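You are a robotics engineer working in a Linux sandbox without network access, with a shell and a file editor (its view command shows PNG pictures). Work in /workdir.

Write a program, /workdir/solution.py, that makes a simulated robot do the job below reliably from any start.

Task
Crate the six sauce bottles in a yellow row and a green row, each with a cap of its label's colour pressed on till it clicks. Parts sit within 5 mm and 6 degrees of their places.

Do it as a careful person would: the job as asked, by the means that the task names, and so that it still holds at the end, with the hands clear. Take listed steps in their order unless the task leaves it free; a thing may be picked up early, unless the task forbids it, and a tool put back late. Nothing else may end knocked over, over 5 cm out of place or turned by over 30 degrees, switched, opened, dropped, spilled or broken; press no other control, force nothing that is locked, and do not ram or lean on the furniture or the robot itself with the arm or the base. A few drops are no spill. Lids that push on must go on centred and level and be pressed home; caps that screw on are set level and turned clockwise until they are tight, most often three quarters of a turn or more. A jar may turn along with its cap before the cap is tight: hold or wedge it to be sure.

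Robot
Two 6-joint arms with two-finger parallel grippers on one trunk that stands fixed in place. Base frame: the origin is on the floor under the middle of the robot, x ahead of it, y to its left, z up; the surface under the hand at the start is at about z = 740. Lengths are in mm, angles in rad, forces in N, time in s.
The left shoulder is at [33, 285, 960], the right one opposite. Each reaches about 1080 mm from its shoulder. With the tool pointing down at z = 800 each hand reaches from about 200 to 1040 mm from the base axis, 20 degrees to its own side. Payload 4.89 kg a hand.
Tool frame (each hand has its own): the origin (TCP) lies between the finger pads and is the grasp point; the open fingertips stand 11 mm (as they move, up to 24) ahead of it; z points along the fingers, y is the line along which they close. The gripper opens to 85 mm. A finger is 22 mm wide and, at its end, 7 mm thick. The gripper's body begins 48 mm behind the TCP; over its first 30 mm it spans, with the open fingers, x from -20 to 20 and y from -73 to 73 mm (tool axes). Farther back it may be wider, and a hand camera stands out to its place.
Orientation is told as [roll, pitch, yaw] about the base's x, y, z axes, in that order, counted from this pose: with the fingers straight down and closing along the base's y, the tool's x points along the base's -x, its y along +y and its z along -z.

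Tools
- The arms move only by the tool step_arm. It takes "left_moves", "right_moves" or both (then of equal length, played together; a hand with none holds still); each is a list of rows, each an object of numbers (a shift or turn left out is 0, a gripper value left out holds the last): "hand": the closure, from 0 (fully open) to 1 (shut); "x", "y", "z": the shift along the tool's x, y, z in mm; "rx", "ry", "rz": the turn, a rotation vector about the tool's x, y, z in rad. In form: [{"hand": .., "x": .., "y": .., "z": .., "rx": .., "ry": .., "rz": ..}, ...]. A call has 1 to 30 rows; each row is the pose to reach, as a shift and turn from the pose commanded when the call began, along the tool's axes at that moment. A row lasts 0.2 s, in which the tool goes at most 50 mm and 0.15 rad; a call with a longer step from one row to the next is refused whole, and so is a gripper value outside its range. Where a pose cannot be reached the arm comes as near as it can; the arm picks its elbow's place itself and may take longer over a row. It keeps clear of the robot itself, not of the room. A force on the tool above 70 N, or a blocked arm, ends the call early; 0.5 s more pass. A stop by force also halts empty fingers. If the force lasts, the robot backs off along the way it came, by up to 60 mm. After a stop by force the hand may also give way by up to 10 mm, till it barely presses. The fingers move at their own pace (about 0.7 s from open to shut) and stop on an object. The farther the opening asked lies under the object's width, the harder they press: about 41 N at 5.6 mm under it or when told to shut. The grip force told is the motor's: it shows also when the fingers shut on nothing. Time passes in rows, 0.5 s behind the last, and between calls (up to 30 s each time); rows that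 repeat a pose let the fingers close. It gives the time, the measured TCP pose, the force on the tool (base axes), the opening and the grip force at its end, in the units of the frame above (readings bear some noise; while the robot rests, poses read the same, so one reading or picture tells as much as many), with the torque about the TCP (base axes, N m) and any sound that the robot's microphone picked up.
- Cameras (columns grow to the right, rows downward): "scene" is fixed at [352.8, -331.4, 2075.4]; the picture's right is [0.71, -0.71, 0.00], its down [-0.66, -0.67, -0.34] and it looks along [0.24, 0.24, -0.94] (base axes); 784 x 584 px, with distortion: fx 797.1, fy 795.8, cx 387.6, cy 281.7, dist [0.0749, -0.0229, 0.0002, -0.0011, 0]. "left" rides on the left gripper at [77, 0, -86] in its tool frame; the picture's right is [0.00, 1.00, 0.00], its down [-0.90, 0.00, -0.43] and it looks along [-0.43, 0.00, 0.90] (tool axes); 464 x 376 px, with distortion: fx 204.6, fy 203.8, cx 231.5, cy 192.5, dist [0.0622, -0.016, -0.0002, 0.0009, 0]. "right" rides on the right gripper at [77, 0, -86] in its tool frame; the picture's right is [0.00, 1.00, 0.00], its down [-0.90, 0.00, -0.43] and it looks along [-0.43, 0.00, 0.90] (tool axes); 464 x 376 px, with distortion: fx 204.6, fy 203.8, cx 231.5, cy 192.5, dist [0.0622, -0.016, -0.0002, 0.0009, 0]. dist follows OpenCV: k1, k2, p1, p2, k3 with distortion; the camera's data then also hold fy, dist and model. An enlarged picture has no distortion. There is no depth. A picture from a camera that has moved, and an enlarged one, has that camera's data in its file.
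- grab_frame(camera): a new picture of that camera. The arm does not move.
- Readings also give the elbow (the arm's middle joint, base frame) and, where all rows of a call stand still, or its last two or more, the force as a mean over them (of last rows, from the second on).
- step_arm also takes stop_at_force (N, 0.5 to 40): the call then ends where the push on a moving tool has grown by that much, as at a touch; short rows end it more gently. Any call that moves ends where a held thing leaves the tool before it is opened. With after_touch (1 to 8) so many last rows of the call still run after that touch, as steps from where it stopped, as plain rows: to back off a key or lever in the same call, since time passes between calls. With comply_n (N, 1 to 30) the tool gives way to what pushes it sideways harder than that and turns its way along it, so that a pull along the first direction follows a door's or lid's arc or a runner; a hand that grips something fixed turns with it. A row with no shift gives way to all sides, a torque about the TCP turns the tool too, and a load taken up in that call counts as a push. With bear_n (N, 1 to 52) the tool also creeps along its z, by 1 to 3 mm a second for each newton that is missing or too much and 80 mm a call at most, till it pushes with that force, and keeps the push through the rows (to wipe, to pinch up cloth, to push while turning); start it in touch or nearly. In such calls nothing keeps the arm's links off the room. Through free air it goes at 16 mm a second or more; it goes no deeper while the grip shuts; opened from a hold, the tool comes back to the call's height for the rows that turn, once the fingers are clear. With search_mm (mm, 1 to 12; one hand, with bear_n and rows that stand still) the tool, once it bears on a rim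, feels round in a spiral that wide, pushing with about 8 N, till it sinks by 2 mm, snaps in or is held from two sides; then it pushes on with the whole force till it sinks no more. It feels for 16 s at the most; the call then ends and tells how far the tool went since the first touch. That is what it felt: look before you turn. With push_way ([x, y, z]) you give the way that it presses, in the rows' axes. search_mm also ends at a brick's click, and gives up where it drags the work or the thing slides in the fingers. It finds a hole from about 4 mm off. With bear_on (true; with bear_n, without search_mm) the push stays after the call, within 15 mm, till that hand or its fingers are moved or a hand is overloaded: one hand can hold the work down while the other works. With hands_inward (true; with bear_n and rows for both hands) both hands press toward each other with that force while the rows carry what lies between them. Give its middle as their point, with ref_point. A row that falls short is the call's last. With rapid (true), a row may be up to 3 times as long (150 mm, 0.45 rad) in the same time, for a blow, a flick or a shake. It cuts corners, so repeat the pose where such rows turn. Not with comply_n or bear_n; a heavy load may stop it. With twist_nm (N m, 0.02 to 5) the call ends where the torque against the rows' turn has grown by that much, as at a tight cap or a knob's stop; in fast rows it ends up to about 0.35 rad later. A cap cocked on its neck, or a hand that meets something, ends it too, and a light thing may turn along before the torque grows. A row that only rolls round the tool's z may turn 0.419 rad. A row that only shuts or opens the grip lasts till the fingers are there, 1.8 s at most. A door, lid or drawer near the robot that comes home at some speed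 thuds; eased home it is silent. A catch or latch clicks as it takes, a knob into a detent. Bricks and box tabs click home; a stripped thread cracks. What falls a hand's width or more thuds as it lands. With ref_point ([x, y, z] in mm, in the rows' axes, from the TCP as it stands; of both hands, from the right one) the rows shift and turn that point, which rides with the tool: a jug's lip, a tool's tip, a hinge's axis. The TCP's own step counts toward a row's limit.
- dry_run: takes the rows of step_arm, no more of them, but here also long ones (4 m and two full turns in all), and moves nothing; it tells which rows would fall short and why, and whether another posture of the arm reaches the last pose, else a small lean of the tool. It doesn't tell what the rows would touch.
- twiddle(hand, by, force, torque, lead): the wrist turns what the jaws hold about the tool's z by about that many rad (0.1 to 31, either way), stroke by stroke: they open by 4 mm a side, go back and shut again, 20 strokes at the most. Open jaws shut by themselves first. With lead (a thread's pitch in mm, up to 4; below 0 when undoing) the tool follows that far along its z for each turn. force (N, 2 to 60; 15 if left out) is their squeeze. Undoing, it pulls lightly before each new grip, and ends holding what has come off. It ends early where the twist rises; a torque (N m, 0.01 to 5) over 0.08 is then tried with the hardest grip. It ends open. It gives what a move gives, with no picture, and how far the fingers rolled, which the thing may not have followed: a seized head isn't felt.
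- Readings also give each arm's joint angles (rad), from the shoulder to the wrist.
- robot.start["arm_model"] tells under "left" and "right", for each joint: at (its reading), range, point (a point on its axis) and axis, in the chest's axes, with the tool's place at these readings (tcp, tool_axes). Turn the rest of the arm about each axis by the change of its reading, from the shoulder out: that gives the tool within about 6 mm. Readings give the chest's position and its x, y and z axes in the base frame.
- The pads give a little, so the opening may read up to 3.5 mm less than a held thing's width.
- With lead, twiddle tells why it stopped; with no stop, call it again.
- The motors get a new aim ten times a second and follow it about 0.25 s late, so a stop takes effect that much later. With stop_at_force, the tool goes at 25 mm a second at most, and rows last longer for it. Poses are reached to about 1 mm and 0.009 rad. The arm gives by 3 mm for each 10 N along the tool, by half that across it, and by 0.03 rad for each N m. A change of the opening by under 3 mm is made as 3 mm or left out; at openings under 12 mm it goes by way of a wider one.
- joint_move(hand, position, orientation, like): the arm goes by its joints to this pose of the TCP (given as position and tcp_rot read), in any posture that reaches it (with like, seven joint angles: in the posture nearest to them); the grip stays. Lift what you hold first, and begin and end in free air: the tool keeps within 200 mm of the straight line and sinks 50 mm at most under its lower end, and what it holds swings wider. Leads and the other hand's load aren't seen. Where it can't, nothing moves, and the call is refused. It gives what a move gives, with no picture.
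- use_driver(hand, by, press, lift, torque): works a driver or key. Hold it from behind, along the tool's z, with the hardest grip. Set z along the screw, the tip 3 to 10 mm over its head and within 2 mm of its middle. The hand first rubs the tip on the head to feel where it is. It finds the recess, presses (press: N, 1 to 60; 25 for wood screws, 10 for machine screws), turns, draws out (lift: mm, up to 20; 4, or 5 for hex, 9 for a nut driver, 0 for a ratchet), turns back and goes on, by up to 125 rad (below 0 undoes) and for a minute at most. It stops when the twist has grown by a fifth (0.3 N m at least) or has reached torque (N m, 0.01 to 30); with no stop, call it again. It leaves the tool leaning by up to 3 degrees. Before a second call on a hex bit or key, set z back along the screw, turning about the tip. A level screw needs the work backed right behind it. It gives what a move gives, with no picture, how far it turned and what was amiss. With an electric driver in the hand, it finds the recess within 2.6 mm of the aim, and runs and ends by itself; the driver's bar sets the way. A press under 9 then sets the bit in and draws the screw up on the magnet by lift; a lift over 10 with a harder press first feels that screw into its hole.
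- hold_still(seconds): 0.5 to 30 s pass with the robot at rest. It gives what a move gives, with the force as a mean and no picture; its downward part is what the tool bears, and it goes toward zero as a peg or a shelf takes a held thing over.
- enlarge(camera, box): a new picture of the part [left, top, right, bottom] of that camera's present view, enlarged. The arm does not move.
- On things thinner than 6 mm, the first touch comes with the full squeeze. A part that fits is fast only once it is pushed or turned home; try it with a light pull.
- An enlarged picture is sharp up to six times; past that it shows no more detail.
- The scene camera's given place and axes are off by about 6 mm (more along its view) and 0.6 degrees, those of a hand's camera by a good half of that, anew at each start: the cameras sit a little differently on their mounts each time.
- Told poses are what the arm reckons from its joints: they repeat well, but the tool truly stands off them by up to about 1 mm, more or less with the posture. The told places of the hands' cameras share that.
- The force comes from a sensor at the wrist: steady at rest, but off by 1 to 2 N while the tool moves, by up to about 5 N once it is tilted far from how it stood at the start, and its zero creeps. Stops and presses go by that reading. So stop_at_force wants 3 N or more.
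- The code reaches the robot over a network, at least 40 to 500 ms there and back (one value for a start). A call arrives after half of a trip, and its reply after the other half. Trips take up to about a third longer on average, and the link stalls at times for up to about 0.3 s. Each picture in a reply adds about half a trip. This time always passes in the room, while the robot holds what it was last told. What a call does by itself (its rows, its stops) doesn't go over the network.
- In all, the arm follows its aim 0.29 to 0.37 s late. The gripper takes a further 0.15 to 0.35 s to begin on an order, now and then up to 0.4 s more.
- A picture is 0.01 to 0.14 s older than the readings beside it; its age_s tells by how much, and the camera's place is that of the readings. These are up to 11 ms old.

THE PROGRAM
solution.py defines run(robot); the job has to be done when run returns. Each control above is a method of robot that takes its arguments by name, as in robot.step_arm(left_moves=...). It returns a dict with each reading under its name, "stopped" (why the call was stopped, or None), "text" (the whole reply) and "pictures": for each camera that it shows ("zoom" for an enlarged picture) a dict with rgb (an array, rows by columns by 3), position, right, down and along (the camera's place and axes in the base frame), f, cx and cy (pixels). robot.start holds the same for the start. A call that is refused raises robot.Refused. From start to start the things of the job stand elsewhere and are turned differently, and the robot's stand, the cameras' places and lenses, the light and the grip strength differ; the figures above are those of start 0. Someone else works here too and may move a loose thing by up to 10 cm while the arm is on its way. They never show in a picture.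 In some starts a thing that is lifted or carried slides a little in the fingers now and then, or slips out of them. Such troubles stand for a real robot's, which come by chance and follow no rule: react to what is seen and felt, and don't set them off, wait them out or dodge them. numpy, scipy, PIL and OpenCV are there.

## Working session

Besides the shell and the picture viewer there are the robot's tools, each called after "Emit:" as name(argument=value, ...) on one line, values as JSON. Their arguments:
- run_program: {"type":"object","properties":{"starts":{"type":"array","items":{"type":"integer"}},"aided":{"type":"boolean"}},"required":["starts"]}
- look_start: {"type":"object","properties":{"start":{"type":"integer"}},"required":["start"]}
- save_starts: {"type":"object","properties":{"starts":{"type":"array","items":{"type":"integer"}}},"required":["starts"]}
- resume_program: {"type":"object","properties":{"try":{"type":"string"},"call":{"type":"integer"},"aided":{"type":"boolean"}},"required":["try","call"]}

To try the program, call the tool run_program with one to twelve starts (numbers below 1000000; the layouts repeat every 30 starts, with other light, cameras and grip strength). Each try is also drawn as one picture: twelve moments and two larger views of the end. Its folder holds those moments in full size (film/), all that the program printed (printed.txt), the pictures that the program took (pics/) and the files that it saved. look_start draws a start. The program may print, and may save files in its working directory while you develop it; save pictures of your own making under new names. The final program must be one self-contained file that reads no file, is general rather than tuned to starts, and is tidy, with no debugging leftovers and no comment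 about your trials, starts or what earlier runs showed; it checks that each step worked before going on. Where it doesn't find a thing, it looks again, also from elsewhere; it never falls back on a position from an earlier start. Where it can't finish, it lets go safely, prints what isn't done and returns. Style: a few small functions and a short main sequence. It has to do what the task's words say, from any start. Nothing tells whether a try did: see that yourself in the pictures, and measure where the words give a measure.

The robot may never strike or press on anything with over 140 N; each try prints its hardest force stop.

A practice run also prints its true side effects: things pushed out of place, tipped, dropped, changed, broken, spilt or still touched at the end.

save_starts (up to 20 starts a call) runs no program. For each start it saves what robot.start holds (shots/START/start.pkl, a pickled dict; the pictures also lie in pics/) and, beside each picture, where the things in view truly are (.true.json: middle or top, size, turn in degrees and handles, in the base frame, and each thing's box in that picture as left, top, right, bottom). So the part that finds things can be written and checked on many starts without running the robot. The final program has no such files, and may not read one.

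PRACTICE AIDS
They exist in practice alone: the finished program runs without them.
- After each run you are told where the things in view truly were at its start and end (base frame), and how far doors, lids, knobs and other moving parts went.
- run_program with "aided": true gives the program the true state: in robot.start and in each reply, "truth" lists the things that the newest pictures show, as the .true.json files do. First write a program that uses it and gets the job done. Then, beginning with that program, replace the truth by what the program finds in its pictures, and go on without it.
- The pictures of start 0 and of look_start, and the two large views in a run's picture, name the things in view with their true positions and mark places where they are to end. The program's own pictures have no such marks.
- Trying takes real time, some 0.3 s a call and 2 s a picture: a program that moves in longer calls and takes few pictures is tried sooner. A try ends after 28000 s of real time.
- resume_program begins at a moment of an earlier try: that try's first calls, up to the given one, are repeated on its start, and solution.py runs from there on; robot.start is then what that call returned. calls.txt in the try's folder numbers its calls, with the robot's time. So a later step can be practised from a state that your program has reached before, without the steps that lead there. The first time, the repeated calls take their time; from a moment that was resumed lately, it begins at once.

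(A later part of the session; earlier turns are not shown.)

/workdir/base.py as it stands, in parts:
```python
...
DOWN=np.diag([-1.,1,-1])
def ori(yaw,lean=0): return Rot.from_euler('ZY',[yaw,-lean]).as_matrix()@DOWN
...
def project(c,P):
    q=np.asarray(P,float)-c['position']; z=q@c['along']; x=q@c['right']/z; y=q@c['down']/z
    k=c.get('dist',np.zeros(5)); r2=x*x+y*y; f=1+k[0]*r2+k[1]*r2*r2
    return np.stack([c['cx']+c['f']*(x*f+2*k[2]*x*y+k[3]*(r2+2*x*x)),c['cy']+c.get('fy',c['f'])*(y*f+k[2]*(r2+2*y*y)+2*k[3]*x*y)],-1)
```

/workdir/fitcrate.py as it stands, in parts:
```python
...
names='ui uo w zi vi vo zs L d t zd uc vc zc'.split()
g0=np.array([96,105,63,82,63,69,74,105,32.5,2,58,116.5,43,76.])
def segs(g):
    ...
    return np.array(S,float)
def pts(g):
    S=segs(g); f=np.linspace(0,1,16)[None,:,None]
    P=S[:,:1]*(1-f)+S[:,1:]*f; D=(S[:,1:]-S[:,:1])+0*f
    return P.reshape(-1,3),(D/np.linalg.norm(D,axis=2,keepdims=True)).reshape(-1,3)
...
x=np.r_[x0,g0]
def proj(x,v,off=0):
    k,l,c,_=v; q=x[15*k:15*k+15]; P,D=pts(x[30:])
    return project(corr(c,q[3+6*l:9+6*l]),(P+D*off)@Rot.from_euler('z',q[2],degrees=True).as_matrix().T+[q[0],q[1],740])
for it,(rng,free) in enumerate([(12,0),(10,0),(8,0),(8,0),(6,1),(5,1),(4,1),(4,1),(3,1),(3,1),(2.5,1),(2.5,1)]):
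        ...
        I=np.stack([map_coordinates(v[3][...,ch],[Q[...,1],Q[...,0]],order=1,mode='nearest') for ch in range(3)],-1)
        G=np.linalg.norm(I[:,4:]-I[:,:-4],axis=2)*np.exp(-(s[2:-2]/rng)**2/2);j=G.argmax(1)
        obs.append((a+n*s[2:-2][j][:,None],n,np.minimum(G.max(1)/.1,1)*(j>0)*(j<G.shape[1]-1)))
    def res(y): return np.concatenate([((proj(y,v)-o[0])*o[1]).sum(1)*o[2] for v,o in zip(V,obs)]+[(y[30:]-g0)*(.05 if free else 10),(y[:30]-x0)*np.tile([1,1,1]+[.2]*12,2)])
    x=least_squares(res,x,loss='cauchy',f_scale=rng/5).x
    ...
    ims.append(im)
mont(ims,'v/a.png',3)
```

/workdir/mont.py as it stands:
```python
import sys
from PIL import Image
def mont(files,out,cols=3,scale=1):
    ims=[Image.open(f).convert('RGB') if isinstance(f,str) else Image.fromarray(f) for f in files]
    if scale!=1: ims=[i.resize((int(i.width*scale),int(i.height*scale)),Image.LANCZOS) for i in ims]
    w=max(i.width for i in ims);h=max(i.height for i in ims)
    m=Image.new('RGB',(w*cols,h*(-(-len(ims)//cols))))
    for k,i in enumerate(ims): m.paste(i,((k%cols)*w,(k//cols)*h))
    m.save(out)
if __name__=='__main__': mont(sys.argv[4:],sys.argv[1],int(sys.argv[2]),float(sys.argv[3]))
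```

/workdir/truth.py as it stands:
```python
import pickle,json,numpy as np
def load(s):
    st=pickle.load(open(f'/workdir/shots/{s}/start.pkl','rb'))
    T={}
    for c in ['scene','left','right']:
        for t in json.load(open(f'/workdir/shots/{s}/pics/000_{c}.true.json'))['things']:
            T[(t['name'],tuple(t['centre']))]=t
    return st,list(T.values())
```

View /workdir/v/a.png

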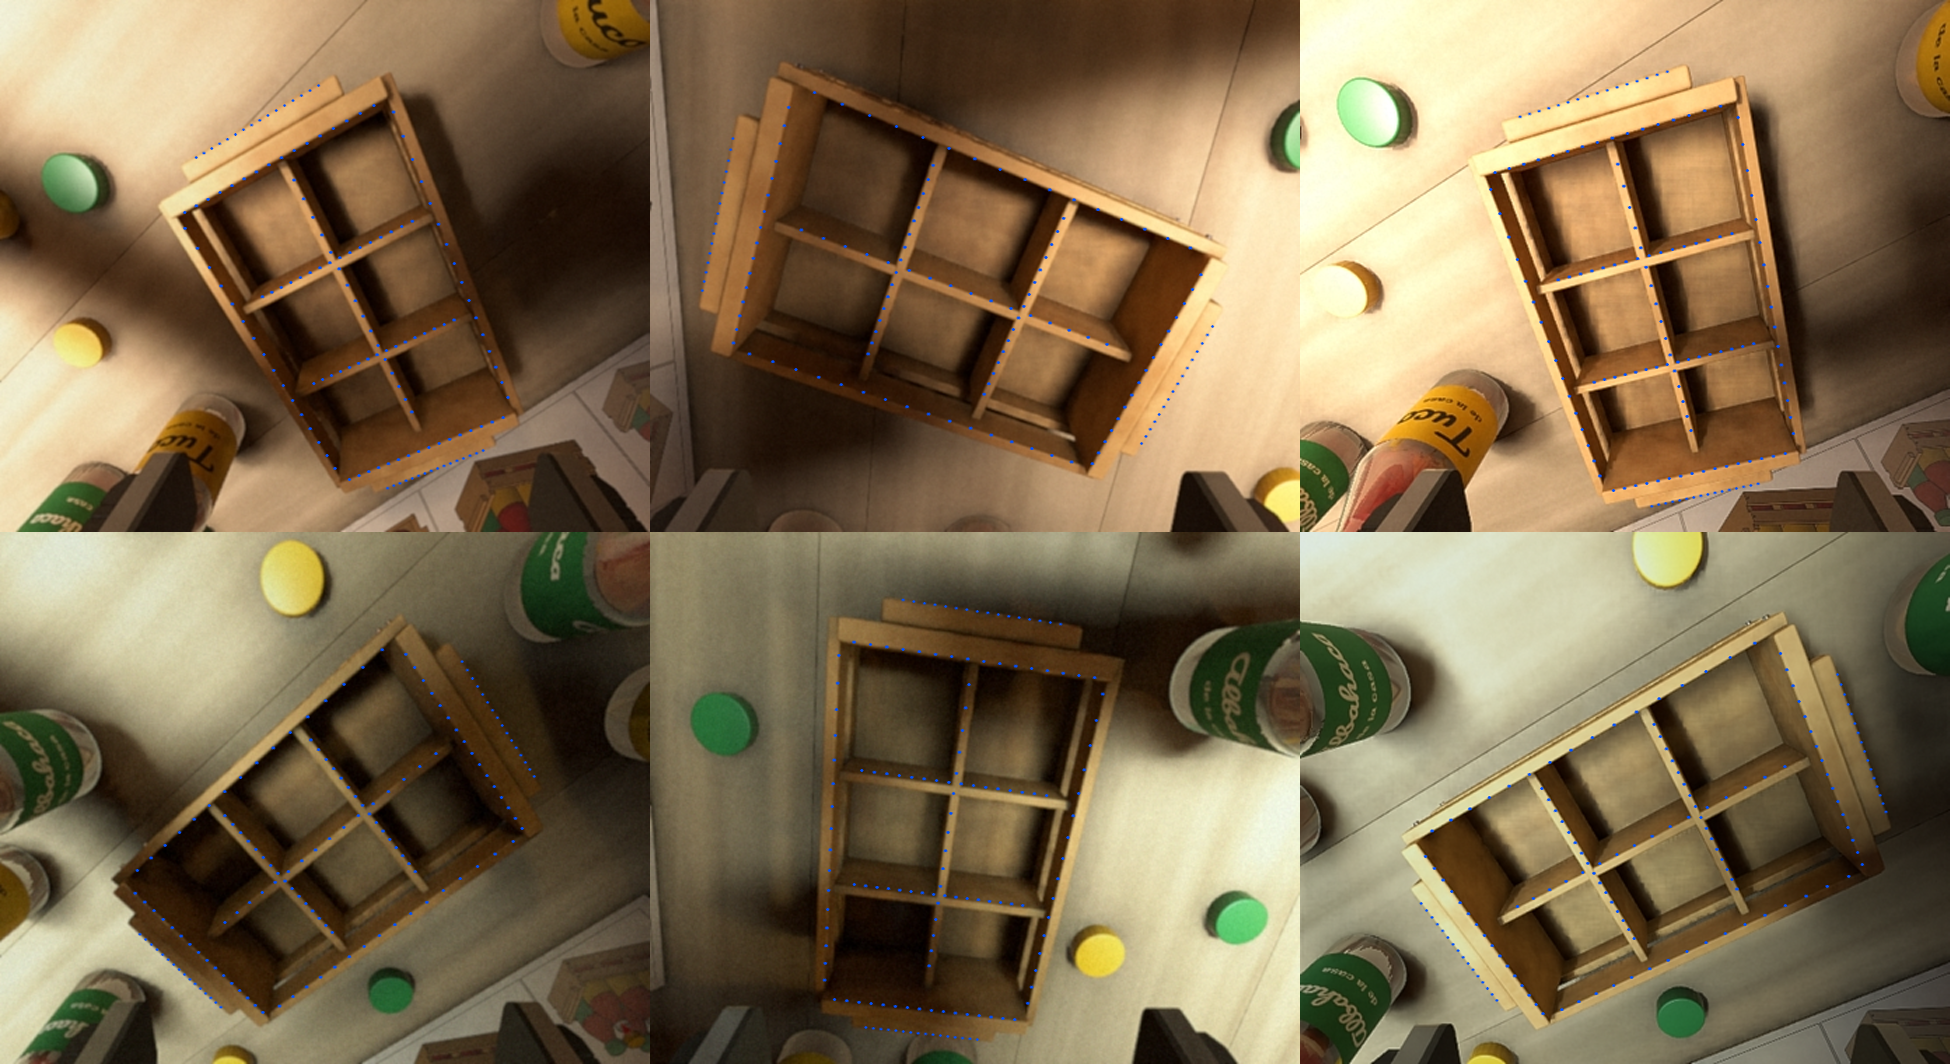

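```bash
cd /workdir; python3 - <<'E'
s=open('fitcrate.py').read()
s=s.replace("g0=np.array([96,105,63,82,63,69,74,105,32.5,2,58,116.5,43,76.])","g0=np.array([96,106,63,82,63,69,74,105,32.5,2,55,116.5,43,76.]);np.set_printoptions(suppress=True)")
s=s.replace("def pts(g):","POL=np.repeat([[a*s for a in (-1,1,1,-1,1,-1,1*s,-1*s)] for s in (1,-1)],16); CH=np.repeat([0,1,0,1,1,0,0,0]*2,16)\ndef pts(g):")
s=s.replace("G=np.linalg.norm(I[:,4:]-I[:,:-4],axis=2)*","""P,D=pts(x[30:]);O=np.cross(D,[0,0,1])*POL[:,None]
        sg=np.sign(((proj(x,v,1,O)-a)*n).sum(1));dI=(I[:,4:]-I[:,:-4])*-sg[:,None,None]
        G=np.maximum(np.where(CH[:,None],(dI[...,0]-dI[...,2])*1.5,dI.mean(2)),0)*""")
s=s.replace("def proj(x,v,off=0):","def proj(x,v,off=0,O=None):").replace("(P+D*off)@","(P+(D if O is None else O)*off)@")
s=s.replace("(y[30:]-g0)*(.05 if free else 10)","(y[30:]-g0)*(.05 if free else 10),[(y[33]-82)*30,(y[41]-116.5)*.1]")
s=s.replace("V[::2]","V[1::3]").replace("'v/a.png',3","'v/a.png',2")
open('fitcrate.py','w').write(s)
E
python3 fitcrate.py
```

```text
[[752.9 -21.5 -14.1  -1.6   3.4   0.3  -3.9  -0.5   4.    2.4   1.4   5.9
    6.8   0.2  -1.5]
 [656.4 -93.5 -90.3  -0.4   0.8  -4.3   3.6  -7.4  -2.8  -4.6  -4.3   2.4
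   -4.6  -4.9   1.7]]
{'ui': 96.6, 'uo': 107.2, 'w': 63.0, 'zi': 82.0, 'vi': 63.5, 'vo': 70.5, 'zs': 71.6, 'L': 105.0, 'd': 33.1, 't': 2.5, 'zd': 59.8, 'uc': 116.9, 'vc': 43.0, 'zc': 79.6} 0.2520751285518804
```

View /workdir/v/a.png

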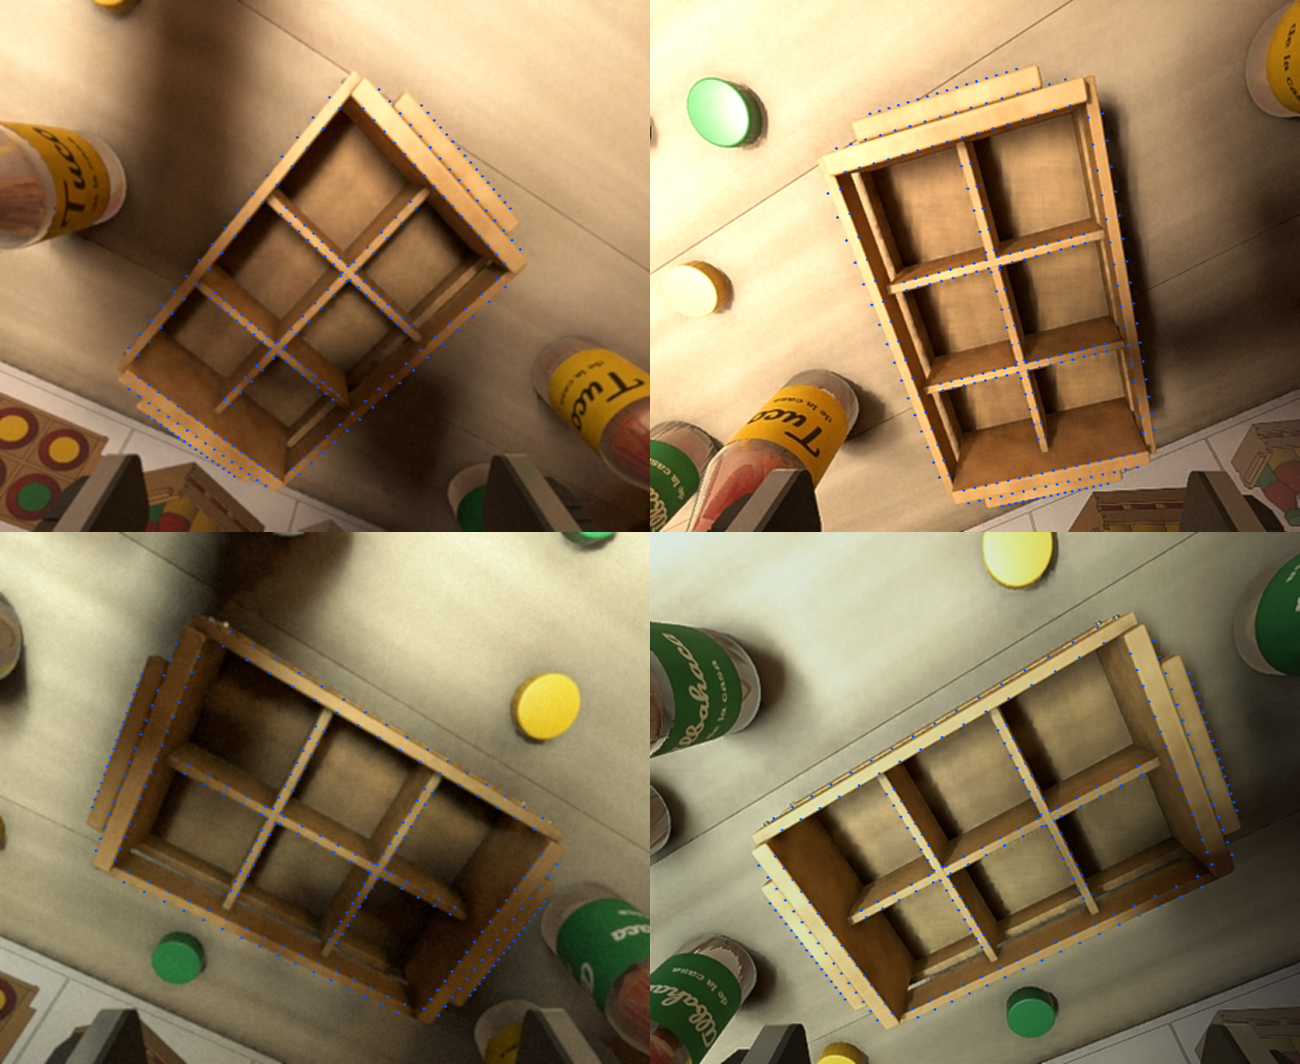

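```bash
cd /workdir; df -h . | tail -1; cat > chk.py <<'E'
from truth import *
from base import *
import cv2
from mont import mont
def stretch(side,p,R):
    w=p-242*R[:,2]-np.array([60,420*side,960]); az=np.arctan2(w[1],w[0])+side*np.arcsin(138/np.hypot(*w[:2]))
    out=np.array([np.cos(az),np.sin(az),0]); a=np.cross(R[:,2],[-out[1],out[0],0]); w=w-100*a/np.linalg.norm(a)
    return np.hypot(w@out,w[2])
def need(side,xy,z):
    for l in range(0,60,5):
        az=np.arctan2(xy[1]-420*side,xy[0]-60)
        if stretch(side,np.r_[xy,z],ori(az,np.radians(l)))<800: return l
    return 99
for s in range(30):
    st,T=load(s); cr=[t for t in T if 'crate' in t['name']][0]; a=np.radians(cr['yaw'])
    C=[cr['centre'][:2]+np.array([[np.cos(a),-np.sin(a)],[np.sin(a),np.cos(a)]])@[u,v] for u in(-65.5,0,65.5) for v in(-32.75,32.75)]
    N=np.array([[need(1,c,1125),need(-1,c,1125)] for c in C]); B=[min(need(1,t['centre'][:2],1125),need(-1,t['centre'][:2],1125)) for t in T if 'sauce' in t['name']]
    if N.max()>0 or max(B)>0: print(s,N.T.tolist(),max(B))
S=[(0,s*y,z,r) for s in(1,-1) for y,z,r in[(46,2,12),(50,-18,14),(57,-40,18),(52,-63,22)]]+[(0,0,-75,36),(0,0,-110,40),(0,0,-150,42),(0,0,-195,45),(0,0,-242,55),(83,0,-99,26),(55,0,-115,15)]
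ims=[]
for s,h in[(23,'left'),(3,'right'),(7,'right'),(2,'right')]:
    st,T=load(s); c=st['pictures']['scene']; p=np.array(st[h+'_position']); im=cv2.resize((255*(c['rgb']/255)**.5).astype(np.uint8),None,fx=2,fy=2,interpolation=cv2.INTER_CUBIC)
    for x,y,z,r in S:
        P=p+DOWN@[x,y,z]; u=project(c,P)*2+.5; cv2.circle(im,tuple(u.astype(int)),int(2*r*c['f']/((P-c['position'])@c['along'])),(0,255,0),1)
    u=(project(c,p+[0,0,100])*2).astype(int); x0=np.clip(u[0]-240,0,1568-480);y0=np.clip(u[1]-240,0,1168-480); ims.append(np.ascontiguousarray(im[y0:y0+480,x0:x0+480]))
mont(ims,'v/a.png',4)
E
python3 chk.py
```

```text
/dev/vda        252G  1.6G   80G   2% /
0 [[0, 0, 10, 5, 20, 15], [0, 0, 0, 5, 5, 15]] 5
1 [[0, 0, 0, 5, 5, 15], [0, 0, 0, 0, 0, 0]] 5
2 [[0, 0, 0, 0, 0, 0], [0, 10, 0, 0, 0, 0]] 0
3 [[0, 0, 0, 0, 0, 0], [0, 5, 0, 0, 0, 0]] 0
5 [[15, 5, 5, 0, 0, 0], [5, 0, 5, 0, 10, 0]] 0
6 [[0, 0, 0, 0, 0, 0], [0, 0, 0, 5, 0, 15]] 0
9 [[0, 0, 0, 0, 0, 0], [0, 5, 0, 0, 0, 0]] 5
10 [[0, 0, 0, 0, 0, 0], [10, 5, 0, 0, 0, 0]] 0
11 [[0, 0, 10, 0, 15, 10], [0, 0, 5, 5, 15, 20]] 0
12 [[5, 0, 0, 0, 0, 0], [0, 0, 0, 0, 5, 0]] 0
13 [[0, 0, 0, 0, 5, 0], [0, 0, 0, 0, 5, 15]] 0
15 [[0, 0, 0, 0, 0, 0], [5, 0, 0, 0, 0, 0]] 0
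17 [[0, 0, 0, 0, 0, 5], [0, 5, 0, 0, 0, 0]] 5
18 [[0, 10, 0, 0, 0, 0], [0, 0, 0, 0, 0, 0]] 0
20 [[0, 0, 0, 0, 0, 10], [0, 15, 0, 5, 0, 0]] 0
21 [[0, 0, 0, 0, 0, 0], [0, 10, 0, 0, 0, 0]] 0
23 [[0, 0, 0, 0, 0, 5], [0, 5, 0, 0, 0, 0]] 0
24 [[0, 0, 0, 0, 0, 5], [0, 0, 0, 0, 0, 0]] 0
25 [[0, 0, 0, 0, 5, 0], [0, 0, 0, 0, 5, 10]] 0
26 [[0, 0, 0, 0, 0, 5], [0, 0, 0, 0, 0, 0]] 0
27 [[0, 0, 0, 0, 0, 0], [5, 0, 0, 0, 0, 0]] 0
29 [[0, 0, 0, 0, 0, 5], [0, 0, 0, 0, 0, 0]] 0
```

View /workdir/v/a.png

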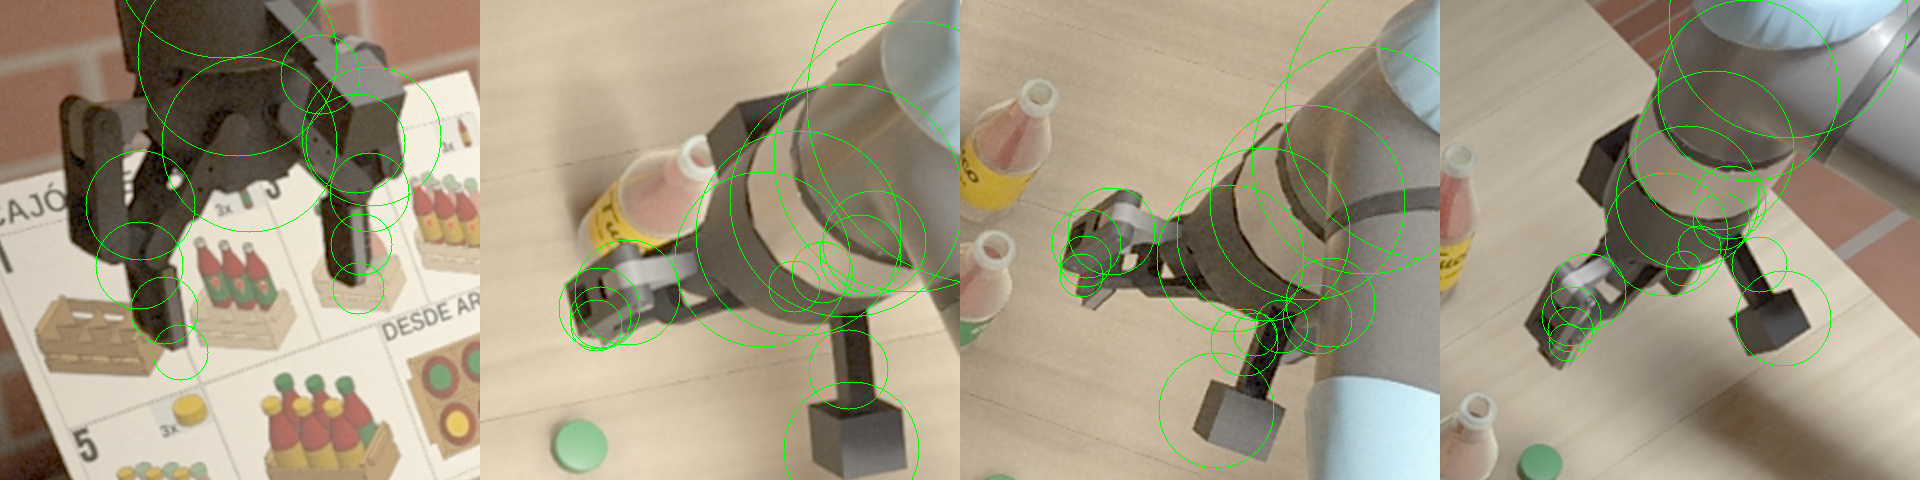

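```bash
cd /workdir; mkdir -p parts; cat > parts/mech.py <<'E'
import itertools, pickle, time
import numpy as np
from scipy.spatial.transform import Rotation as Rot
TABLE=740.; UP=np.array([0,0,1.]); DOWN=np.diag([-1.,1,-1])
def ori(yaw,lean=0): return Rot.from_euler('ZY',[yaw,-lean]).as_matrix()@DOWN
def turn(a): return Rot.from_euler('z',a).as_matrix()
def project(c,P):
    q=(np.asarray(P,float)-c['position'])@np.c_[c['right'],c['down'],c['along']]
    return q[...,:2]/q[...,2:]*c['f']+[c['cx'],c['cy']]
LOG=[]
class Hand:
    def __init__(s,robot,name):
        s.robot,s.name,s.side=robot,name,1 if name=='left' else -1
        s.reply=robot.start; s.base=np.array([60,420*s.side,960.]); c=robot.start['pictures'][name]; p,R=s.pose()
        s.mount=R.T@(c['position']-p),R.T@np.c_[c['right'],c['down'],c['along']]; s.lens={k:c[k] for k in('f','cx','cy')}
    def read(s,k): return np.array(s.reply[f'{s.name}_{k}'])
    def pose(s): return s.read('position'),Rot.from_euler('xyz',s.read('tcp_rot')).as_matrix()@DOWN
    def step(s,rows,**kw):
        s.reply=s.robot.step_arm(**{s.name+'_moves':rows},**kw)
        extra={k:v for k,v in s.reply.items() if not k.startswith(('left','right','chest')) and k not in('text','truth','pictures','stopped','time_s')}
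        print('   ',s.name,s.reply['time_s'],s.read('position'),s.read('tcp_rot'),'F',s.read('ft_force'),'M',s.read('moment'),'o',s.read('opening'),s.read('finger_force'),(s.reply['stopped'] or '')[:90],extra)
        return s.reply['stopped']
    def rows(s,goal,yaw,lean):
        p,R=s.pose(); yaw0=np.arctan2(-R[0,1],R[1,1]); lean0=np.arcsin(R[:2,2]@[np.cos(yaw0),np.sin(yaw0)])
        goal=np.array(goal,float); far=max(p,goal,key=lambda q:q[0]); via=np.array([min(p[0],goal[0]),far[1],(p[2]+goal[2])/2])
        for n in range(1,200):
            t=(1-np.cos(np.linspace(0,np.pi,n+1)))[:,None]/2
            P=(1-t)**2*p+2*t*(1-t)*via+t*t*goal; A=(1-t)*[yaw0,lean0]+t*[yaw,lean]
            if np.linalg.norm(np.diff(P,axis=0),axis=1).max()<47 and np.linalg.norm(np.diff(A,axis=0),axis=1).max()<.135: break
        return [dict(zip(('x','y','z','rx','ry','rz'),map(float,np.r_[(q-p)@R,Rot.from_matrix(R.T@ori(*a)).as_rotvec()]))) for q,a in zip(P[1:],A[1:])]
    def go(s,goal,yaw,lean=0,opening=None):
        while True:
            rows=s.rows(goal,yaw,lean); part=rows if len(rows)<=30 else rows[:20]
            if opening is not None: part[0]['hand']=1-opening/85
            st=s.step(part)
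            if st or part is rows: return st
    def shift(s,d,pace=45,**kw):
        d=np.array(d,float)@s.pose()[1]; n=int(np.linalg.norm(d)/pace*1.57)+1
        return s.step([dict(zip('xyz',map(float,d*(1-np.cos(np.pi*i/n))/2))) for i in range(1,n+1)],**kw)
    def grip(s,opening): return s.step([{'hand':1-opening/85}])
    def look(s,P,tag,**meta):
        if len(P)!=4 or np.ndim(P)!=1:
            p,R=s.pose(); A=R@s.mount[1]; uv=project(dict(s.lens,position=p+R@s.mount[0],right=A[:,0],down=A[:,1],along=A[:,2]),P)
            P=np.r_[np.maximum(uv.min(0),0),np.minimum(uv.max(0),[463,375])]
        r=s.robot.enlarge(camera=s.name,box=[int(b) for b in P]); T=r['truth']
        LOG.append(dict(hand=s.name,pic=r['pictures']['zoom'],pose=s.pose(),opening=s.read('opening'),tag=tag,truth=T,**meta)); return T
    def azimuth(s,p): return np.arctan2(*(p-s.base)[1::-1])
    def wrist(s,p,R):
        w=p-242*R[:,2]-s.base; az=np.arctan2(w[1],w[0])+s.side*np.arcsin(138/max(np.hypot(*w[:2]),139))
        out=np.array([np.cos(az),np.sin(az),0]); a=np.cross(R[:,2],np.cross(UP,out)); w=w-100*a/np.linalg.norm(a)
        return w+s.base,np.hypot(w@out,w[2])
BALLS=np.array([(0,k*y,z,r) for k in(1,-1) for y,z,r in[(30,8,12),(37,-14,15),(44,-36,19),(48,-60,22)]]+[(0,0,-75,36),(0,0,-110,40),(0,0,-150,42),(0,0,-195,45),(0,0,-242,55),(83,0,-99,26),(55,0,-115,15),(-42,0,-125,20)],float)
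def clearance(hand,p,R,things,crate,leaf):
    C=np.r_[p+BALLS[:,:3]@R.T,[hand.wrist(p,R)[0]]]-TABLE*UP; r=np.r_[BALLS[:,3],60]
    gaps=[np.linalg.norm(np.maximum(np.abs((C-[*crate[:2],0])@turn(crate[2]))-[116.5,69.5,82],0),axis=1)]
    for t in things:
        d=np.linalg.norm(C[:,:2]-t['xy'],axis=1)
        gaps.append(np.min([np.hypot(np.maximum(d-a,0),np.maximum(C[:,2]-h,0)) for a,h in([(28.5,125),(23,145),(18,192)] if t['kind']=='bottle' else[(18,16)])],axis=0))
    if leaf is not None:
        q=(C-[*leaf[:2],0])@turn(leaf[2]); gaps.append(np.max([-(q[:,0]*.892-q[:,2]*.451),np.abs(q[:,1])-210,q[:,2]-265],axis=0))
    return (np.min(gaps,axis=0)-r).min()
AHEAD={'bottle':8,'cap':11}; GRIP_Z={'bottle':174,'cap':10}; CARRY={'bottle':1125,'cap':1010}
def tcp(kind,xy,foot,R): return np.r_[xy,foot+GRIP_Z[kind]]-AHEAD[kind]*R[:,2]
def best_yaw(hand,kind,xy,foot,lean,others,crate,leaf):
    best=(-1e3,0,-99)
    for d in np.radians(np.arange(-135,136,15)):
        yaw=hand.azimuth(np.r_[xy,0])+d; R=ori(yaw,lean); p=tcp(kind,xy,foot,R)
        if abs(yaw)>2.9 or hand.wrist(np.r_[p[:2],CARRY[kind]],R)[1]>795: continue
        g=clearance(hand,p,R,others,crate,leaf); best=max(best,(min(g,20)-3*abs(d),yaw,g))
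    return best
def plan(hands,t,xy,foot,things,crate,leaf):
    others=[o for o in things if o is not t and np.linalg.norm(o['xy']-xy)>20]; out=[]
    for h in hands:
        for lean in np.radians([0,8,16,24,32]):
            a=best_yaw(h,t['kind'],t['xy'],TABLE,lean,others,crate,leaf); b=best_yaw(h,t['kind'],xy,foot,lean,others,crate,leaf)
            out.append((a[0]+b[0]-15*lean+h.side*t['xy'][1]/100,h,lean,a[1],b[1],a[2],b[2]))
    return max(out,key=lambda o:o[0])
def box(xy,z0,z1,r): return np.array([[xy[0]+x,xy[1]+y,z] for x in(-r,r) for y in(-r,r) for z in(z0,z1)])
def run(robot):
    try: main(robot)
    finally:
        import cv2
        for l in LOG: l['pic']=dict(l['pic'],rgb=cv2.imencode('.png',l['pic']['rgb'])[1])
        pickle.dump((LOG,{k:v for k,v in robot.start.items() if k!='pictures'},{h:{k:v for k,v in c.items() if k!='rgb'} for h,c in robot.start['pictures'].items()}),open('log.pkl','wb'))
def main(robot):
    hands=[Hand(robot,'left'),Hand(robot,'right')]; L,R=hands; seen={}
    for x,yl,yr in[(480,330,-110),(680,330,-110),(680,110,-330),(480,110,-330)]:
        rows=[h.rows([x,y,1175],0,0) for h,y in zip(hands,(yl,yr))]; n=max(map(len,rows)); rows=[r+r[-1:]*(n-len(r)) for r in rows]
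        L.reply=R.reply=robot.step_arm(left_moves=rows[0],right_moves=rows[1])
        for h in hands:
            for b in([0,0,270,220],[194,0,464,220]):
                for t in h.look(b,'survey'): seen[t['name'],tuple(np.round(np.array(t['centre'])/10))]=t
    things=[];leaf=None
    for t in seen.values():
        if 'crate' in t['name']: crate=np.r_[t['centre'][:2],np.radians(t['yaw'])]
        elif 'leaf' in t['name']: a=np.radians(t['yaw']+90); leaf=np.r_[t['centre'][:2]-96.5*np.array([np.cos(a),np.sin(a)]),a]
        elif all(np.linalg.norm(o['xy']-t['centre'][:2])>10 for o in things): things.append(dict(kind='cap' if 'cap' in t['name'] else 'bottle',colour=t['name'].split()[0],xy=np.array(t['centre'][:2]),done=False))
    print(len(things),crate,leaf)
    def near(T,t,xy): return min([o for o in T if ('cap' if t['kind']=='cap' else 'sauce') in o['name'] and t['colour'] in o['name']],key=lambda o:np.linalg.norm(xy-o['centre'][:2]),default=None)
    cbox=lambda:np.array([[x,y,z] for x in(-125,125) for y in(-80,80) for z in(800,822)])@turn(crate[2]).T+[*crate[:2],0]
    active=[None]
    def use(h):
        for o in hands:
            if o is not h and active[0] is not h: o.go([400,400*o.side,1150],0)
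        active[0]=h
    for h in hands:
        use(h)
        for d in(-1.2,0,1.2):
            yaw=h.azimuth(np.r_[crate[:2],0])+d; h.go([crate[0]-15*np.cos(yaw),crate[1]-15*np.sin(yaw),1000],yaw); h.look(cbox(),'crate')
    back=1 if turn(crate[2])[0,1]>0 else -1
    for colour,row in(('green',back),('yellow',-back)):
        cells=sorted([crate[:2]+turn(crate[2])[:2,:2]@[u,32.75*row] for u in(-65.5,0,65.5)],key=lambda c:-c[0]); mouths=[]
        for kind in('bottle','cap'):
            for k,cell in enumerate(cells):
                foot=TABLE+8 if kind=='bottle' else TABLE+178
                P=[(plan(hands,t,cell,foot,things,crate,leaf),t) for t in things if t['kind']==kind and t['colour']==colour and not t['done']]
                (sc,h,lean,ya,yb,ga,gb),t=max(P,key=lambda o:o[0][0]); print(colour,kind,t['xy'],'->',cell.round(1),h.name,'lean %.2f yaws %.2f %.2f gaps %.0f %.0f'%(lean,ya,yb,ga,gb))
                if min(ga,gb)<0: print('SKIP'); continue
                use(h); Ra,Rb=ori(ya,lean),ori(yb,lean)
                for attempt in range(3):
                    p=tcp(kind,t['xy'],TABLE,Ra); h.go([*p[:2],1010],ya,lean,50); T=h.look(box(t['xy'],740,920 if kind=='bottle' else 756,70),'high',thing=dict(t))
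                    h.shift(p+45*UP-h.pose()[0]); T=h.look(box(t['xy'],*((830,920) if kind=='bottle' else(740,756)),35),'low',thing=dict(t))
                    o=near(T,t,t['xy'])
                    if o is not None and np.linalg.norm(t['xy']-o['centre'][:2])<3: break
                    print('MOVED',t,o); h.shift((1010-h.pose()[0][2])*UP); T=robot.grab_frame(camera='scene')['truth']+robot.grab_frame(camera=h.name)['truth']
                    T=[o for o in T if all(np.linalg.norm(q['xy']-o['centre'][:2])>8 for q in things if q is not t)]; t['xy']=np.array(near(T,t,t['xy'])['centre'][:2]); print('NOW',t)
                h.shift(p-h.pose()[0],pace=15,stop_at_force=8); h.grip(0); q,Q=h.pose(); held=(np.r_[t['xy'],TABLE]-q)@Q; held[1]=0
                h.shift(30*UP); h.shift((CARRY[kind]-h.pose()[0][2])*UP)
                p=np.r_[cell,TABLE+90 if kind=='bottle' else TABLE+188+28]-Rb@held
                h.go([*p[:2],CARRY[kind]],yb,lean)
                if kind=='bottle': h.look(cbox(),'carry',thing=dict(t))
                h.shift(p-h.pose()[0]); q,Q=h.pose(); b=q+Q@held
                if kind=='bottle':
                    T=h.look(cbox(),'hovercrate',thing=dict(t)); T=h.look(box(b,b[2]+60,b[2]+180,30),'held',thing=dict(t)); o=near(T,t,b[:2]); print('  held',b.round(1),o and (o['centre'],o['tilt'],o['foot_top_z']))
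                    h.shift([*(cell-b[:2]),0]); h.shift([0,0,-90],stop_at_force=7); h.grip(50); h.shift(45*UP)
                    T=h.look(box(cell,880,928,35),'placed',thing=dict(t)); o=near(T,t,cell); print('  placed',cell.round(1),o['centre'],o['tilt'],o['foot_top_z']); mouths.append(o)
                else:
                    T=h.look(box(cell,915,975,28),'mouth',thing=dict(t)); o=near(T,t,b[:2]); print('  held',b.round(1),o and (o['centre'],o['tilt'],o['foot_top_z']))
                    m=near(T,dict(t,kind='bottle'),cell); print('  mouth',m['centre'],m['foot_top_z'])
                    h.shift([*(m['centre'][:2]-b[:2]),0]); h.shift([0,0,-45],stop_at_force=5); print('  cap foot',(h.pose()[0]+h.pose()[1]@held).round(1))
                    for f in(12,12,12):
                        h.shift([0,0,-12],pace=2,stop_at_force=f); print('  cap foot',(h.pose()[0]+h.pose()[1]@held).round(1))
                        if 'click' in h.reply['text']: print(h.reply['text'][-300:]); break
                    h.grip(50); h.shift(55*UP)
                    T=h.look(box(cell,900,940,35),'capped',thing=dict(t)); o=near(T,t,cell); print('  placed',cell.round(1),o['centre'],o['tilt'],o['foot_top_z'])
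                t['xy'],t['done']=cell,True
                h.shift((1010-h.pose()[0][2])*UP)
E
cp parts/mech.py solution.py
```

```text
(no output)
```

Emit:
run_program(starts=[0], aided=true)

```text
start 0: the program ran to its end; ended at 474 s after 281 calls; force stops 0; side effects: none; picture: runs/007_start0/film.png
truly, at the start (base frame, mm): bottle crate middle [752.0, -21.0, 781.0], turned -14.0 degrees; yellow label sauce bottle middle [760.0, 387.0, 830.0], turned 141.0 degrees; yellow label sauce bottle middle [759.0, -189.0, 830.0], turned -141.0 degrees; yellow label sauce bottle middle [711.0, 187.0, 830.0], turned -3.0 degrees; green label sauce bottle middle [565.0, -335.0, 830.0], turned 119.0 degrees; green label sauce bottle middle [838.0, 198.0, 830.0], turned 84.0 degrees; green label sauce bottle middle [742.0, -315.0, 830.0], turned 179.0 degrees; yellow bottle cap middle [505.0, 109.0, 748.0], turned -52.0 degrees; yellow bottle cap middle [548.0, -180.0, 748.0], turned 2.0 degrees; yellow bottle cap middle [648.0, -206.0, 748.0], turned -5.0 degrees; green bottle cap middle [489.0, 30.0, 748.0], turned -40.0 degrees; green bottle cap middle [577.0, -117.0, 748.0], turned -159.0 degrees; green bottle cap middle [833.0, -293.0, 748.0], turned -153.0 degrees
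truly, at the end (base frame, mm): bottle crate middle [752.0, -21.0, 781.0], turned -14.0 degrees; yellow label sauce bottle middle [744.0, -54.0, 838.0], turned 79.0 degrees; yellow label sauce bottle middle [807.0, -69.0, 838.0], turned -119.0 degrees; yellow label sauce bottle middle [681.0, -36.0, 838.0], turned -35.0 degrees; green label sauce bottle middle [823.0, -4.0, 838.0], turned 138.0 degrees; green label sauce bottle middle [696.0, 26.0, 838.0], turned 68.0 degrees; green label sauce bottle middle [759.0, 11.0, 838.0], turned -173.0 degrees; yellow bottle cap middle [681.0, -36.0, 923.0], turned -71.0 degrees; yellow bottle cap middle [744.0, -53.0, 925.0], turned 4.0 degrees; yellow bottle cap middle [807.0, -69.0, 925.0], turned 0.0 degrees; green bottle cap middle [696.0, 26.0, 923.0], turned -30.0 degrees; green bottle cap middle [759.0, 11.0, 925.0], turned -173.0 degrees; green bottle cap middle [823.0, -4.0, 925.0], turned -134.0 degrees; leaflet middle [1013.0, -43.0, 873.0], turned -90.0 degrees
.3 -0.4] M [0.07 0.1  0.  ] o 35.3 40.4  {}
    right 457.4 [ 682.1  -35.7 1010.8] [0.002 0.005 0.555] F [ 0.2 -0.3 -0.3] M [ 0.06  0.02 -0.02] o 35.3 40.0  {}
    right 458.7 [680.8 -37.  978.4] [0.002 0.004 0.555] F [ 0.6 -0.4  0.3] M [0.07 0.09 0.02] o 35.3 41.1  {}
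  held [680.2 -37.3 955.2] ([680.0, -37.0, 963.0], 0, [955.0, 972.0])
  mouth [681.0, -37.0, 838.0] [748.0, 928.0]
    right 460.1 [681.4 -36.6 978.2] [0.002 0.004 0.555] F [0.7 0.1 0. ] M [0.   0.09 0.02] o 35.3 39.6  {}
    right 462.8 [681.7 -36.6 939.8] [0.    0.004 0.555] F [ 0.5 -0.5  1.5] M [0.07 0.03 0.02] o 35.3 40.2 stopped in row 2 (right hand): the force on the tool changed by as much as was asked; the  {'stopped in row 2 (right hand)': "the force on the tool changed by as much as was asked; the commanded pose now lies on the row's line, as far along as the tool got"}
  cap foot [681.1 -36.9 916.6]
    right 465.0 [681.8 -36.6 938.7] [-0.002  0.002  0.555] F [ 0.7 -0.8 -1.4] M [0.   0.05 0.01] o 35.3 40.0 stopped in row 7 (right hand): the force on the tool changed by as much as was asked; the  {'heard': 'snap', 'stopped in row 7 (right hand)': "the force on the tool changed by as much as was asked; the commanded pose now lies on the row's line, as far along as the tool got"}
  cap foot [681.3 -37.  915.5]
    right 467.2 [681.8 -36.6 938.7] [0.002 0.    0.555] F [-0.1 -0.4  0.8] M [0.11 0.09 0.04] o 35.3 40.3 stopped in row 8 (right hand): the force on the tool changed by as much as was asked; the  {'stopped in row 8 (right hand)': "the force on the tool changed by as much as was asked; the commanded pose now lies on the row's line, as far along as the tool got"}
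  cap foot [681.3 -36.9 915.5]
    right 469.3 [681.8 -36.3 938.7] [ 0.003 -0.002  0.555] F [0.1 0.  0.8] M [0.21 0.05 0.04] o 35.3 39.9 stopped in row 7 (right hand): the force on the tool changed by as much as was asked; the  {'stopped in row 7 (right hand)': "the force on the tool changed by as much as was asked; the commanded pose now lies on the row's line, as far along as the tool got"}
  cap foot [681.3 -36.5 915.5]
    right 470.9 [681.8 -36.4 938.7] [ 0.003 -0.002  0.555] F [ 0.6 -0.6 -0.1] M [0.11 0.07 0.01] o 49.9 0.1  {}
    right 472.2 [681.7 -36.6 993.4] [ 0.003 -0.002  0.555] F [ 0.6  0.  -0.3] M [0.03 0.07 0.01] o 49.9 0.0  {}
  placed [680.5 -36.9] [681.0, -36.0, 923.0] 0 [915.0, 932.0]
    right 473.6 [ 681.5  -36.6 1010.1] [ 0.003 -0.002  0.555] F [ 0.6 -0.1  0. ] M [ 0.03  0.09 -0.01] o 49.9 0.0  {}
```

```bash
cd /workdir; sed -E "s/\{'stopped in[^}]*\}//; s/, 'stopped in[^}]*\}//; s/stopped in row ([0-9]+).*asked; the /STOP\1/" runs/007_start0/printed.txt > /tmp/p.txt; grep -E "^(green|yellow)|placed|MOVED|SKIP" /tmp/p.txt | cut -c1-130; grep -n "green cap" /tmp/p.txt | head -2; awk '/^green bottle/{n++} n==1' /tmp/p.txt | tail -12 | cut -c1-150;  awk '/^green cap/{n++} n==1' /tmp/p.txt | tail -22 | cut -c1-160; grep -c snap /tmp/p.txt
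```

```text
green bottle [ 565. -335.] -> [823.5  -5.1] right lean 0.28 yaws 0.17 0.50 gaps 146 88
  placed [823.5  -5.1] [823.0, -4.0, 838.0] 0 [748.0, 928.0]
green bottle [ 742. -315.] -> [759.9  10.8] right lean 0.14 yaws 0.15 0.29 gaps 56 26
  placed [759.9  10.8] [759.0, 11.0, 838.0] 0 [748.0, 928.0]
green bottle [838. 198.] -> [696.4  26.6] left lean 0.14 yaws -0.28 -0.55 gaps 57 33
  placed [696.4  26.6] [696.0, 26.0, 838.0] 0 [748.0, 928.0]
green cap [ 833. -293.] -> [823.5  -5.1] right lean 0.14 yaws 0.16 0.50 gaps 31 19
  placed [823.5  -5.1] [823.0, -4.0, 925.0] 0 [916.0, 933.0]
green cap [ 577. -117.] -> [759.9  10.8] right lean 0.00 yaws 0.53 0.29 gaps 28 26
  placed [759.9  10.8] [759.0, 11.0, 925.0] 0 [916.0, 933.0]
green cap [489.  30.] -> [696.4  26.6] left lean 0.00 yaws -0.74 -0.55 gaps 24 33
MOVED {'kind': 'cap', 'colour': 'green', 'xy': array([489.,  30.]), 'done': False} {'name': 'green bottle cap', 'centre': [419.0, 
  placed [696.4  26.6] [696.0, 26.0, 923.0] 0 [915.0, 932.0]
yellow bottle [ 759. -189.] -> [807.6 -68.6] right lean 0.14 yaws 0.32 0.70 gaps 101 24
  placed [807.6 -68.6] [807.0, -69.0, 838.0] 0 [748.0, 928.0]
yellow bottle [760. 387.] -> [744.1 -52.8] left lean 0.14 yaws -0.05 -1.13 gaps 125 16
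  placed [744.1 -52.8] [744.0, -54.0, 838.0] 0 [748.0, 928.0]
yellow bottle [711. 187.] -> [680.5 -36.9] left lean 0.00 yaws -0.34 -0.90 gaps 85 12
  placed [680.5 -36.9] [681.0, -37.0, 838.0] 0 [748.0, 928.0]
yellow cap [ 648. -206.] -> [807.6 -68.6] right lean 0.00 yaws 0.35 0.44 gaps 57 16
  placed [807.6 -68.6] [807.0, -69.0, 925.0] 0 [916.0, 933.0]
yellow cap [ 548. -180.] -> [744.1 -52.8] right lean 0.00 yaws 0.46 0.49 gaps 100 18
  placed [744.1 -52.8] [744.0, -53.0, 925.0] 0 [916.0, 933.0]
yellow cap [505. 109.] -> [680.5 -36.9] right lean 0.00 yaws 0.87 0.55 gaps 89 19
  placed [680.5 -36.9] [681.0, -36.0, 923.0] 0 [915.0, 932.0]
59:green cap [ 833. -293.] -> [823.5  -5.1] right lean 0.14 yaws 0.16 0.50 gaps 31 19
84:green cap [ 577. -117.] -> [759.9  10.8] right lean 0.00 yaws 0.53 0.29 gaps 28 26
    right 60.9 [ 562.9 -335.8  921.7] [ 0.    -0.278  0.167] F [-0.3  0.   0.1] M [-0.03 -0.09  0.01] o 26.9 40.8  {}
    right 62.1 [ 562.8 -335.6  952. ] [-0.002 -0.278  0.167] F [-0.1  0.7 -5. ] M [-0.06 -0.05  0.01] o 26.9 40.7  {}
    right 64.4 [ 562.6 -335.6 1124.8] [-0.002 -0.278  0.167] F [-0.3  0.8 -5.2] M [-0.1  -0.07  0.01] o 26.9 40.7  {}
    right 68.3 [ 820.9   -5.8 1124.6] [ 0.004 -0.281  0.501] F [-0.5  0.4 -5.1] M [-0.04 -0.11  0.01] o 26.9 40.8  {}
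    right 70.2 [ 821.6   -6.7 1012.2] [ 0.004 -0.281  0.501] F [-0.1  0.3 -4.8] M [-0.06 -0.04  0.01] o 26.9 41.2  {}
  held [823.7  -4.8 830.5] ([824.0, -4.0, 920.0], 0, [830.0, 1010.0])
    right 71.9 [ 821.6   -6.7 1012.2] [ 0.004 -0.281  0.501] F [-0.1  0.5 -4.7] M [-0.07 -0.04  0.01] o 26.9 40.4  {}
    right 76.5 [821.2  -6.7 930.3] [ 0.003 -0.284  0.501] F [-0.4  0.8 -2.8] M [ 0.04 -0.25  0.03] o 26.9 40.7 STOP4 
    right 78.1 [821.2  -6.8 930.3] [ 0.003 -0.284  0.501] F [-0.6  0.1  0.1] M [ 0.   -0.11  0.02] o 49.9 0.1  {}
    right 79.4 [821.4  -6.8 975.1] [ 0.    -0.278  0.502] F [-0.2 -0.1 -0.5] M [ 0.03 -0.06  0.03] o 49.9 0.0  {}
  placed [823.5  -5.1] [823.0, -4.0, 838.0] 0 [748.0, 928.0]
    right 81.3 [ 821.3   -7.  1009.8] [ 0.    -0.278  0.502] F [-0.5  0.5 -0.5] M [-0.04 -0.11 -0.01] o 49.9 0.0  {}
    right 159.1 [ 831.4 -293.3  806.1] [-0.002 -0.138  0.159] F [ 0.1 -0.1  0.4] M [0.04 0.02 0.03] o 49.9 0.0  {}
    right 162.1 [ 831.9 -293.5  762.7] [ 0.    -0.138  0.159] F [ 0.2 -0.5  2.7] M [0.07 0.03 0.03] o 49.9 0.0  {}
    right 164.0 [ 831.6 -293.3  764.5] [-0.002 -0.137  0.163] F [-2.1 -0.1  8.9] M [-0.16  0.01 -0.02] o 35.3 41.1  {}
    right 165.2 [ 831.  -293.4  791. ] [ 0.    -0.137  0.163] F [-0.1  0.1 -0.7] M [ 0.01 -0.04  0.02] o 35.3 41.4  {}
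    right 167.7 [ 830.6 -293.  1010.2] [ 0.    -0.137  0.163] F [ 0.3 -0.3  0.2] M [0.06 0.05 0.01] o 35.3 40.7  {}
    right 171.2 [ 822.4   -5.7 1010. ] [ 0.    -0.14   0.497] F [-0.2 -0.3 -0.2] M [ 0.07 -0.06  0.02] o 35.3 40.9  {}
    right 172.4 [822.5  -5.8 980.5] [ 0.002 -0.139  0.496] F [ 0.  -0.5  0.5] M [ 0.08 -0.03  0.04] o 35.3 40.8  {}
  held [823.8  -5.1 956. ] ([824.0, -4.0, 964.0], 0, [956.0, 972.0])
  mouth [823.0, -4.0, 838.0] [748.0, 928.0]
    right 173.8 [822.   -4.9 980.7] [ 0.    -0.14   0.498] F [-0.2  0.2  0.5] M [-0.01 -0.04  0.03] o 35.3 41.3  {}
    right 176.6 [822.2  -5.4 941.2] [ 0.    -0.14   0.498] F [ 0.1 -0.5  0.8] M [0.05 0.   0.04] o 35.3 40.4 STOP2 
  cap foot [823.5  -4.7 916.7]
    right 178.8 [821.9  -5.5 941.2] [-0.002 -0.143  0.497] F [-0.1 -0.3  1.9] M [ 0.   -0.05  0.02] o 35.3 40.8 STOP7 
  cap foot [823.3  -4.8 916.7]
    right 181.0 [822.   -5.4 941.1] [ 0.    -0.145  0.497] F [-0.1  0.   2.1] M [-0.04  0.    0.03] o 35.3 40.6 STOP8 
  cap foot [823.4  -4.6 916.6]
    right 183.3 [821.7  -5.5 941.1] [-0.002 -0.145  0.497] F [ 0.4 -0.5  2. ] M [ 0.   -0.11  0.01] o 35.3 40.8 STOP8 
  cap foot [823.2  -4.8 916.6]
    right 184.7 [821.5  -5.7 940.1] [-0.002 -0.145  0.497] F [-0.1  0.2  0.2] M [-0.02 -0.03  0.01] o 49.9 0.0  {}
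    right 186.0 [821.1  -4.9 995.6] [-0.002 -0.145  0.497] F [-0.2  0.1 -0.6] M [ 0.   -0.07  0.  ] o 49.9 0.1  {}
  placed [823.5  -5.1] [823.0, -4.0, 925.0] 0 [916.0, 933.0]
    right 187.4 [ 820.9   -4.9 1009.4] [-0.002 -0.145  0.497] F [-0.2 -0.4 -0.3] M [ 0.08 -0.05  0.01] o 49.9 0.0  {}
2
```

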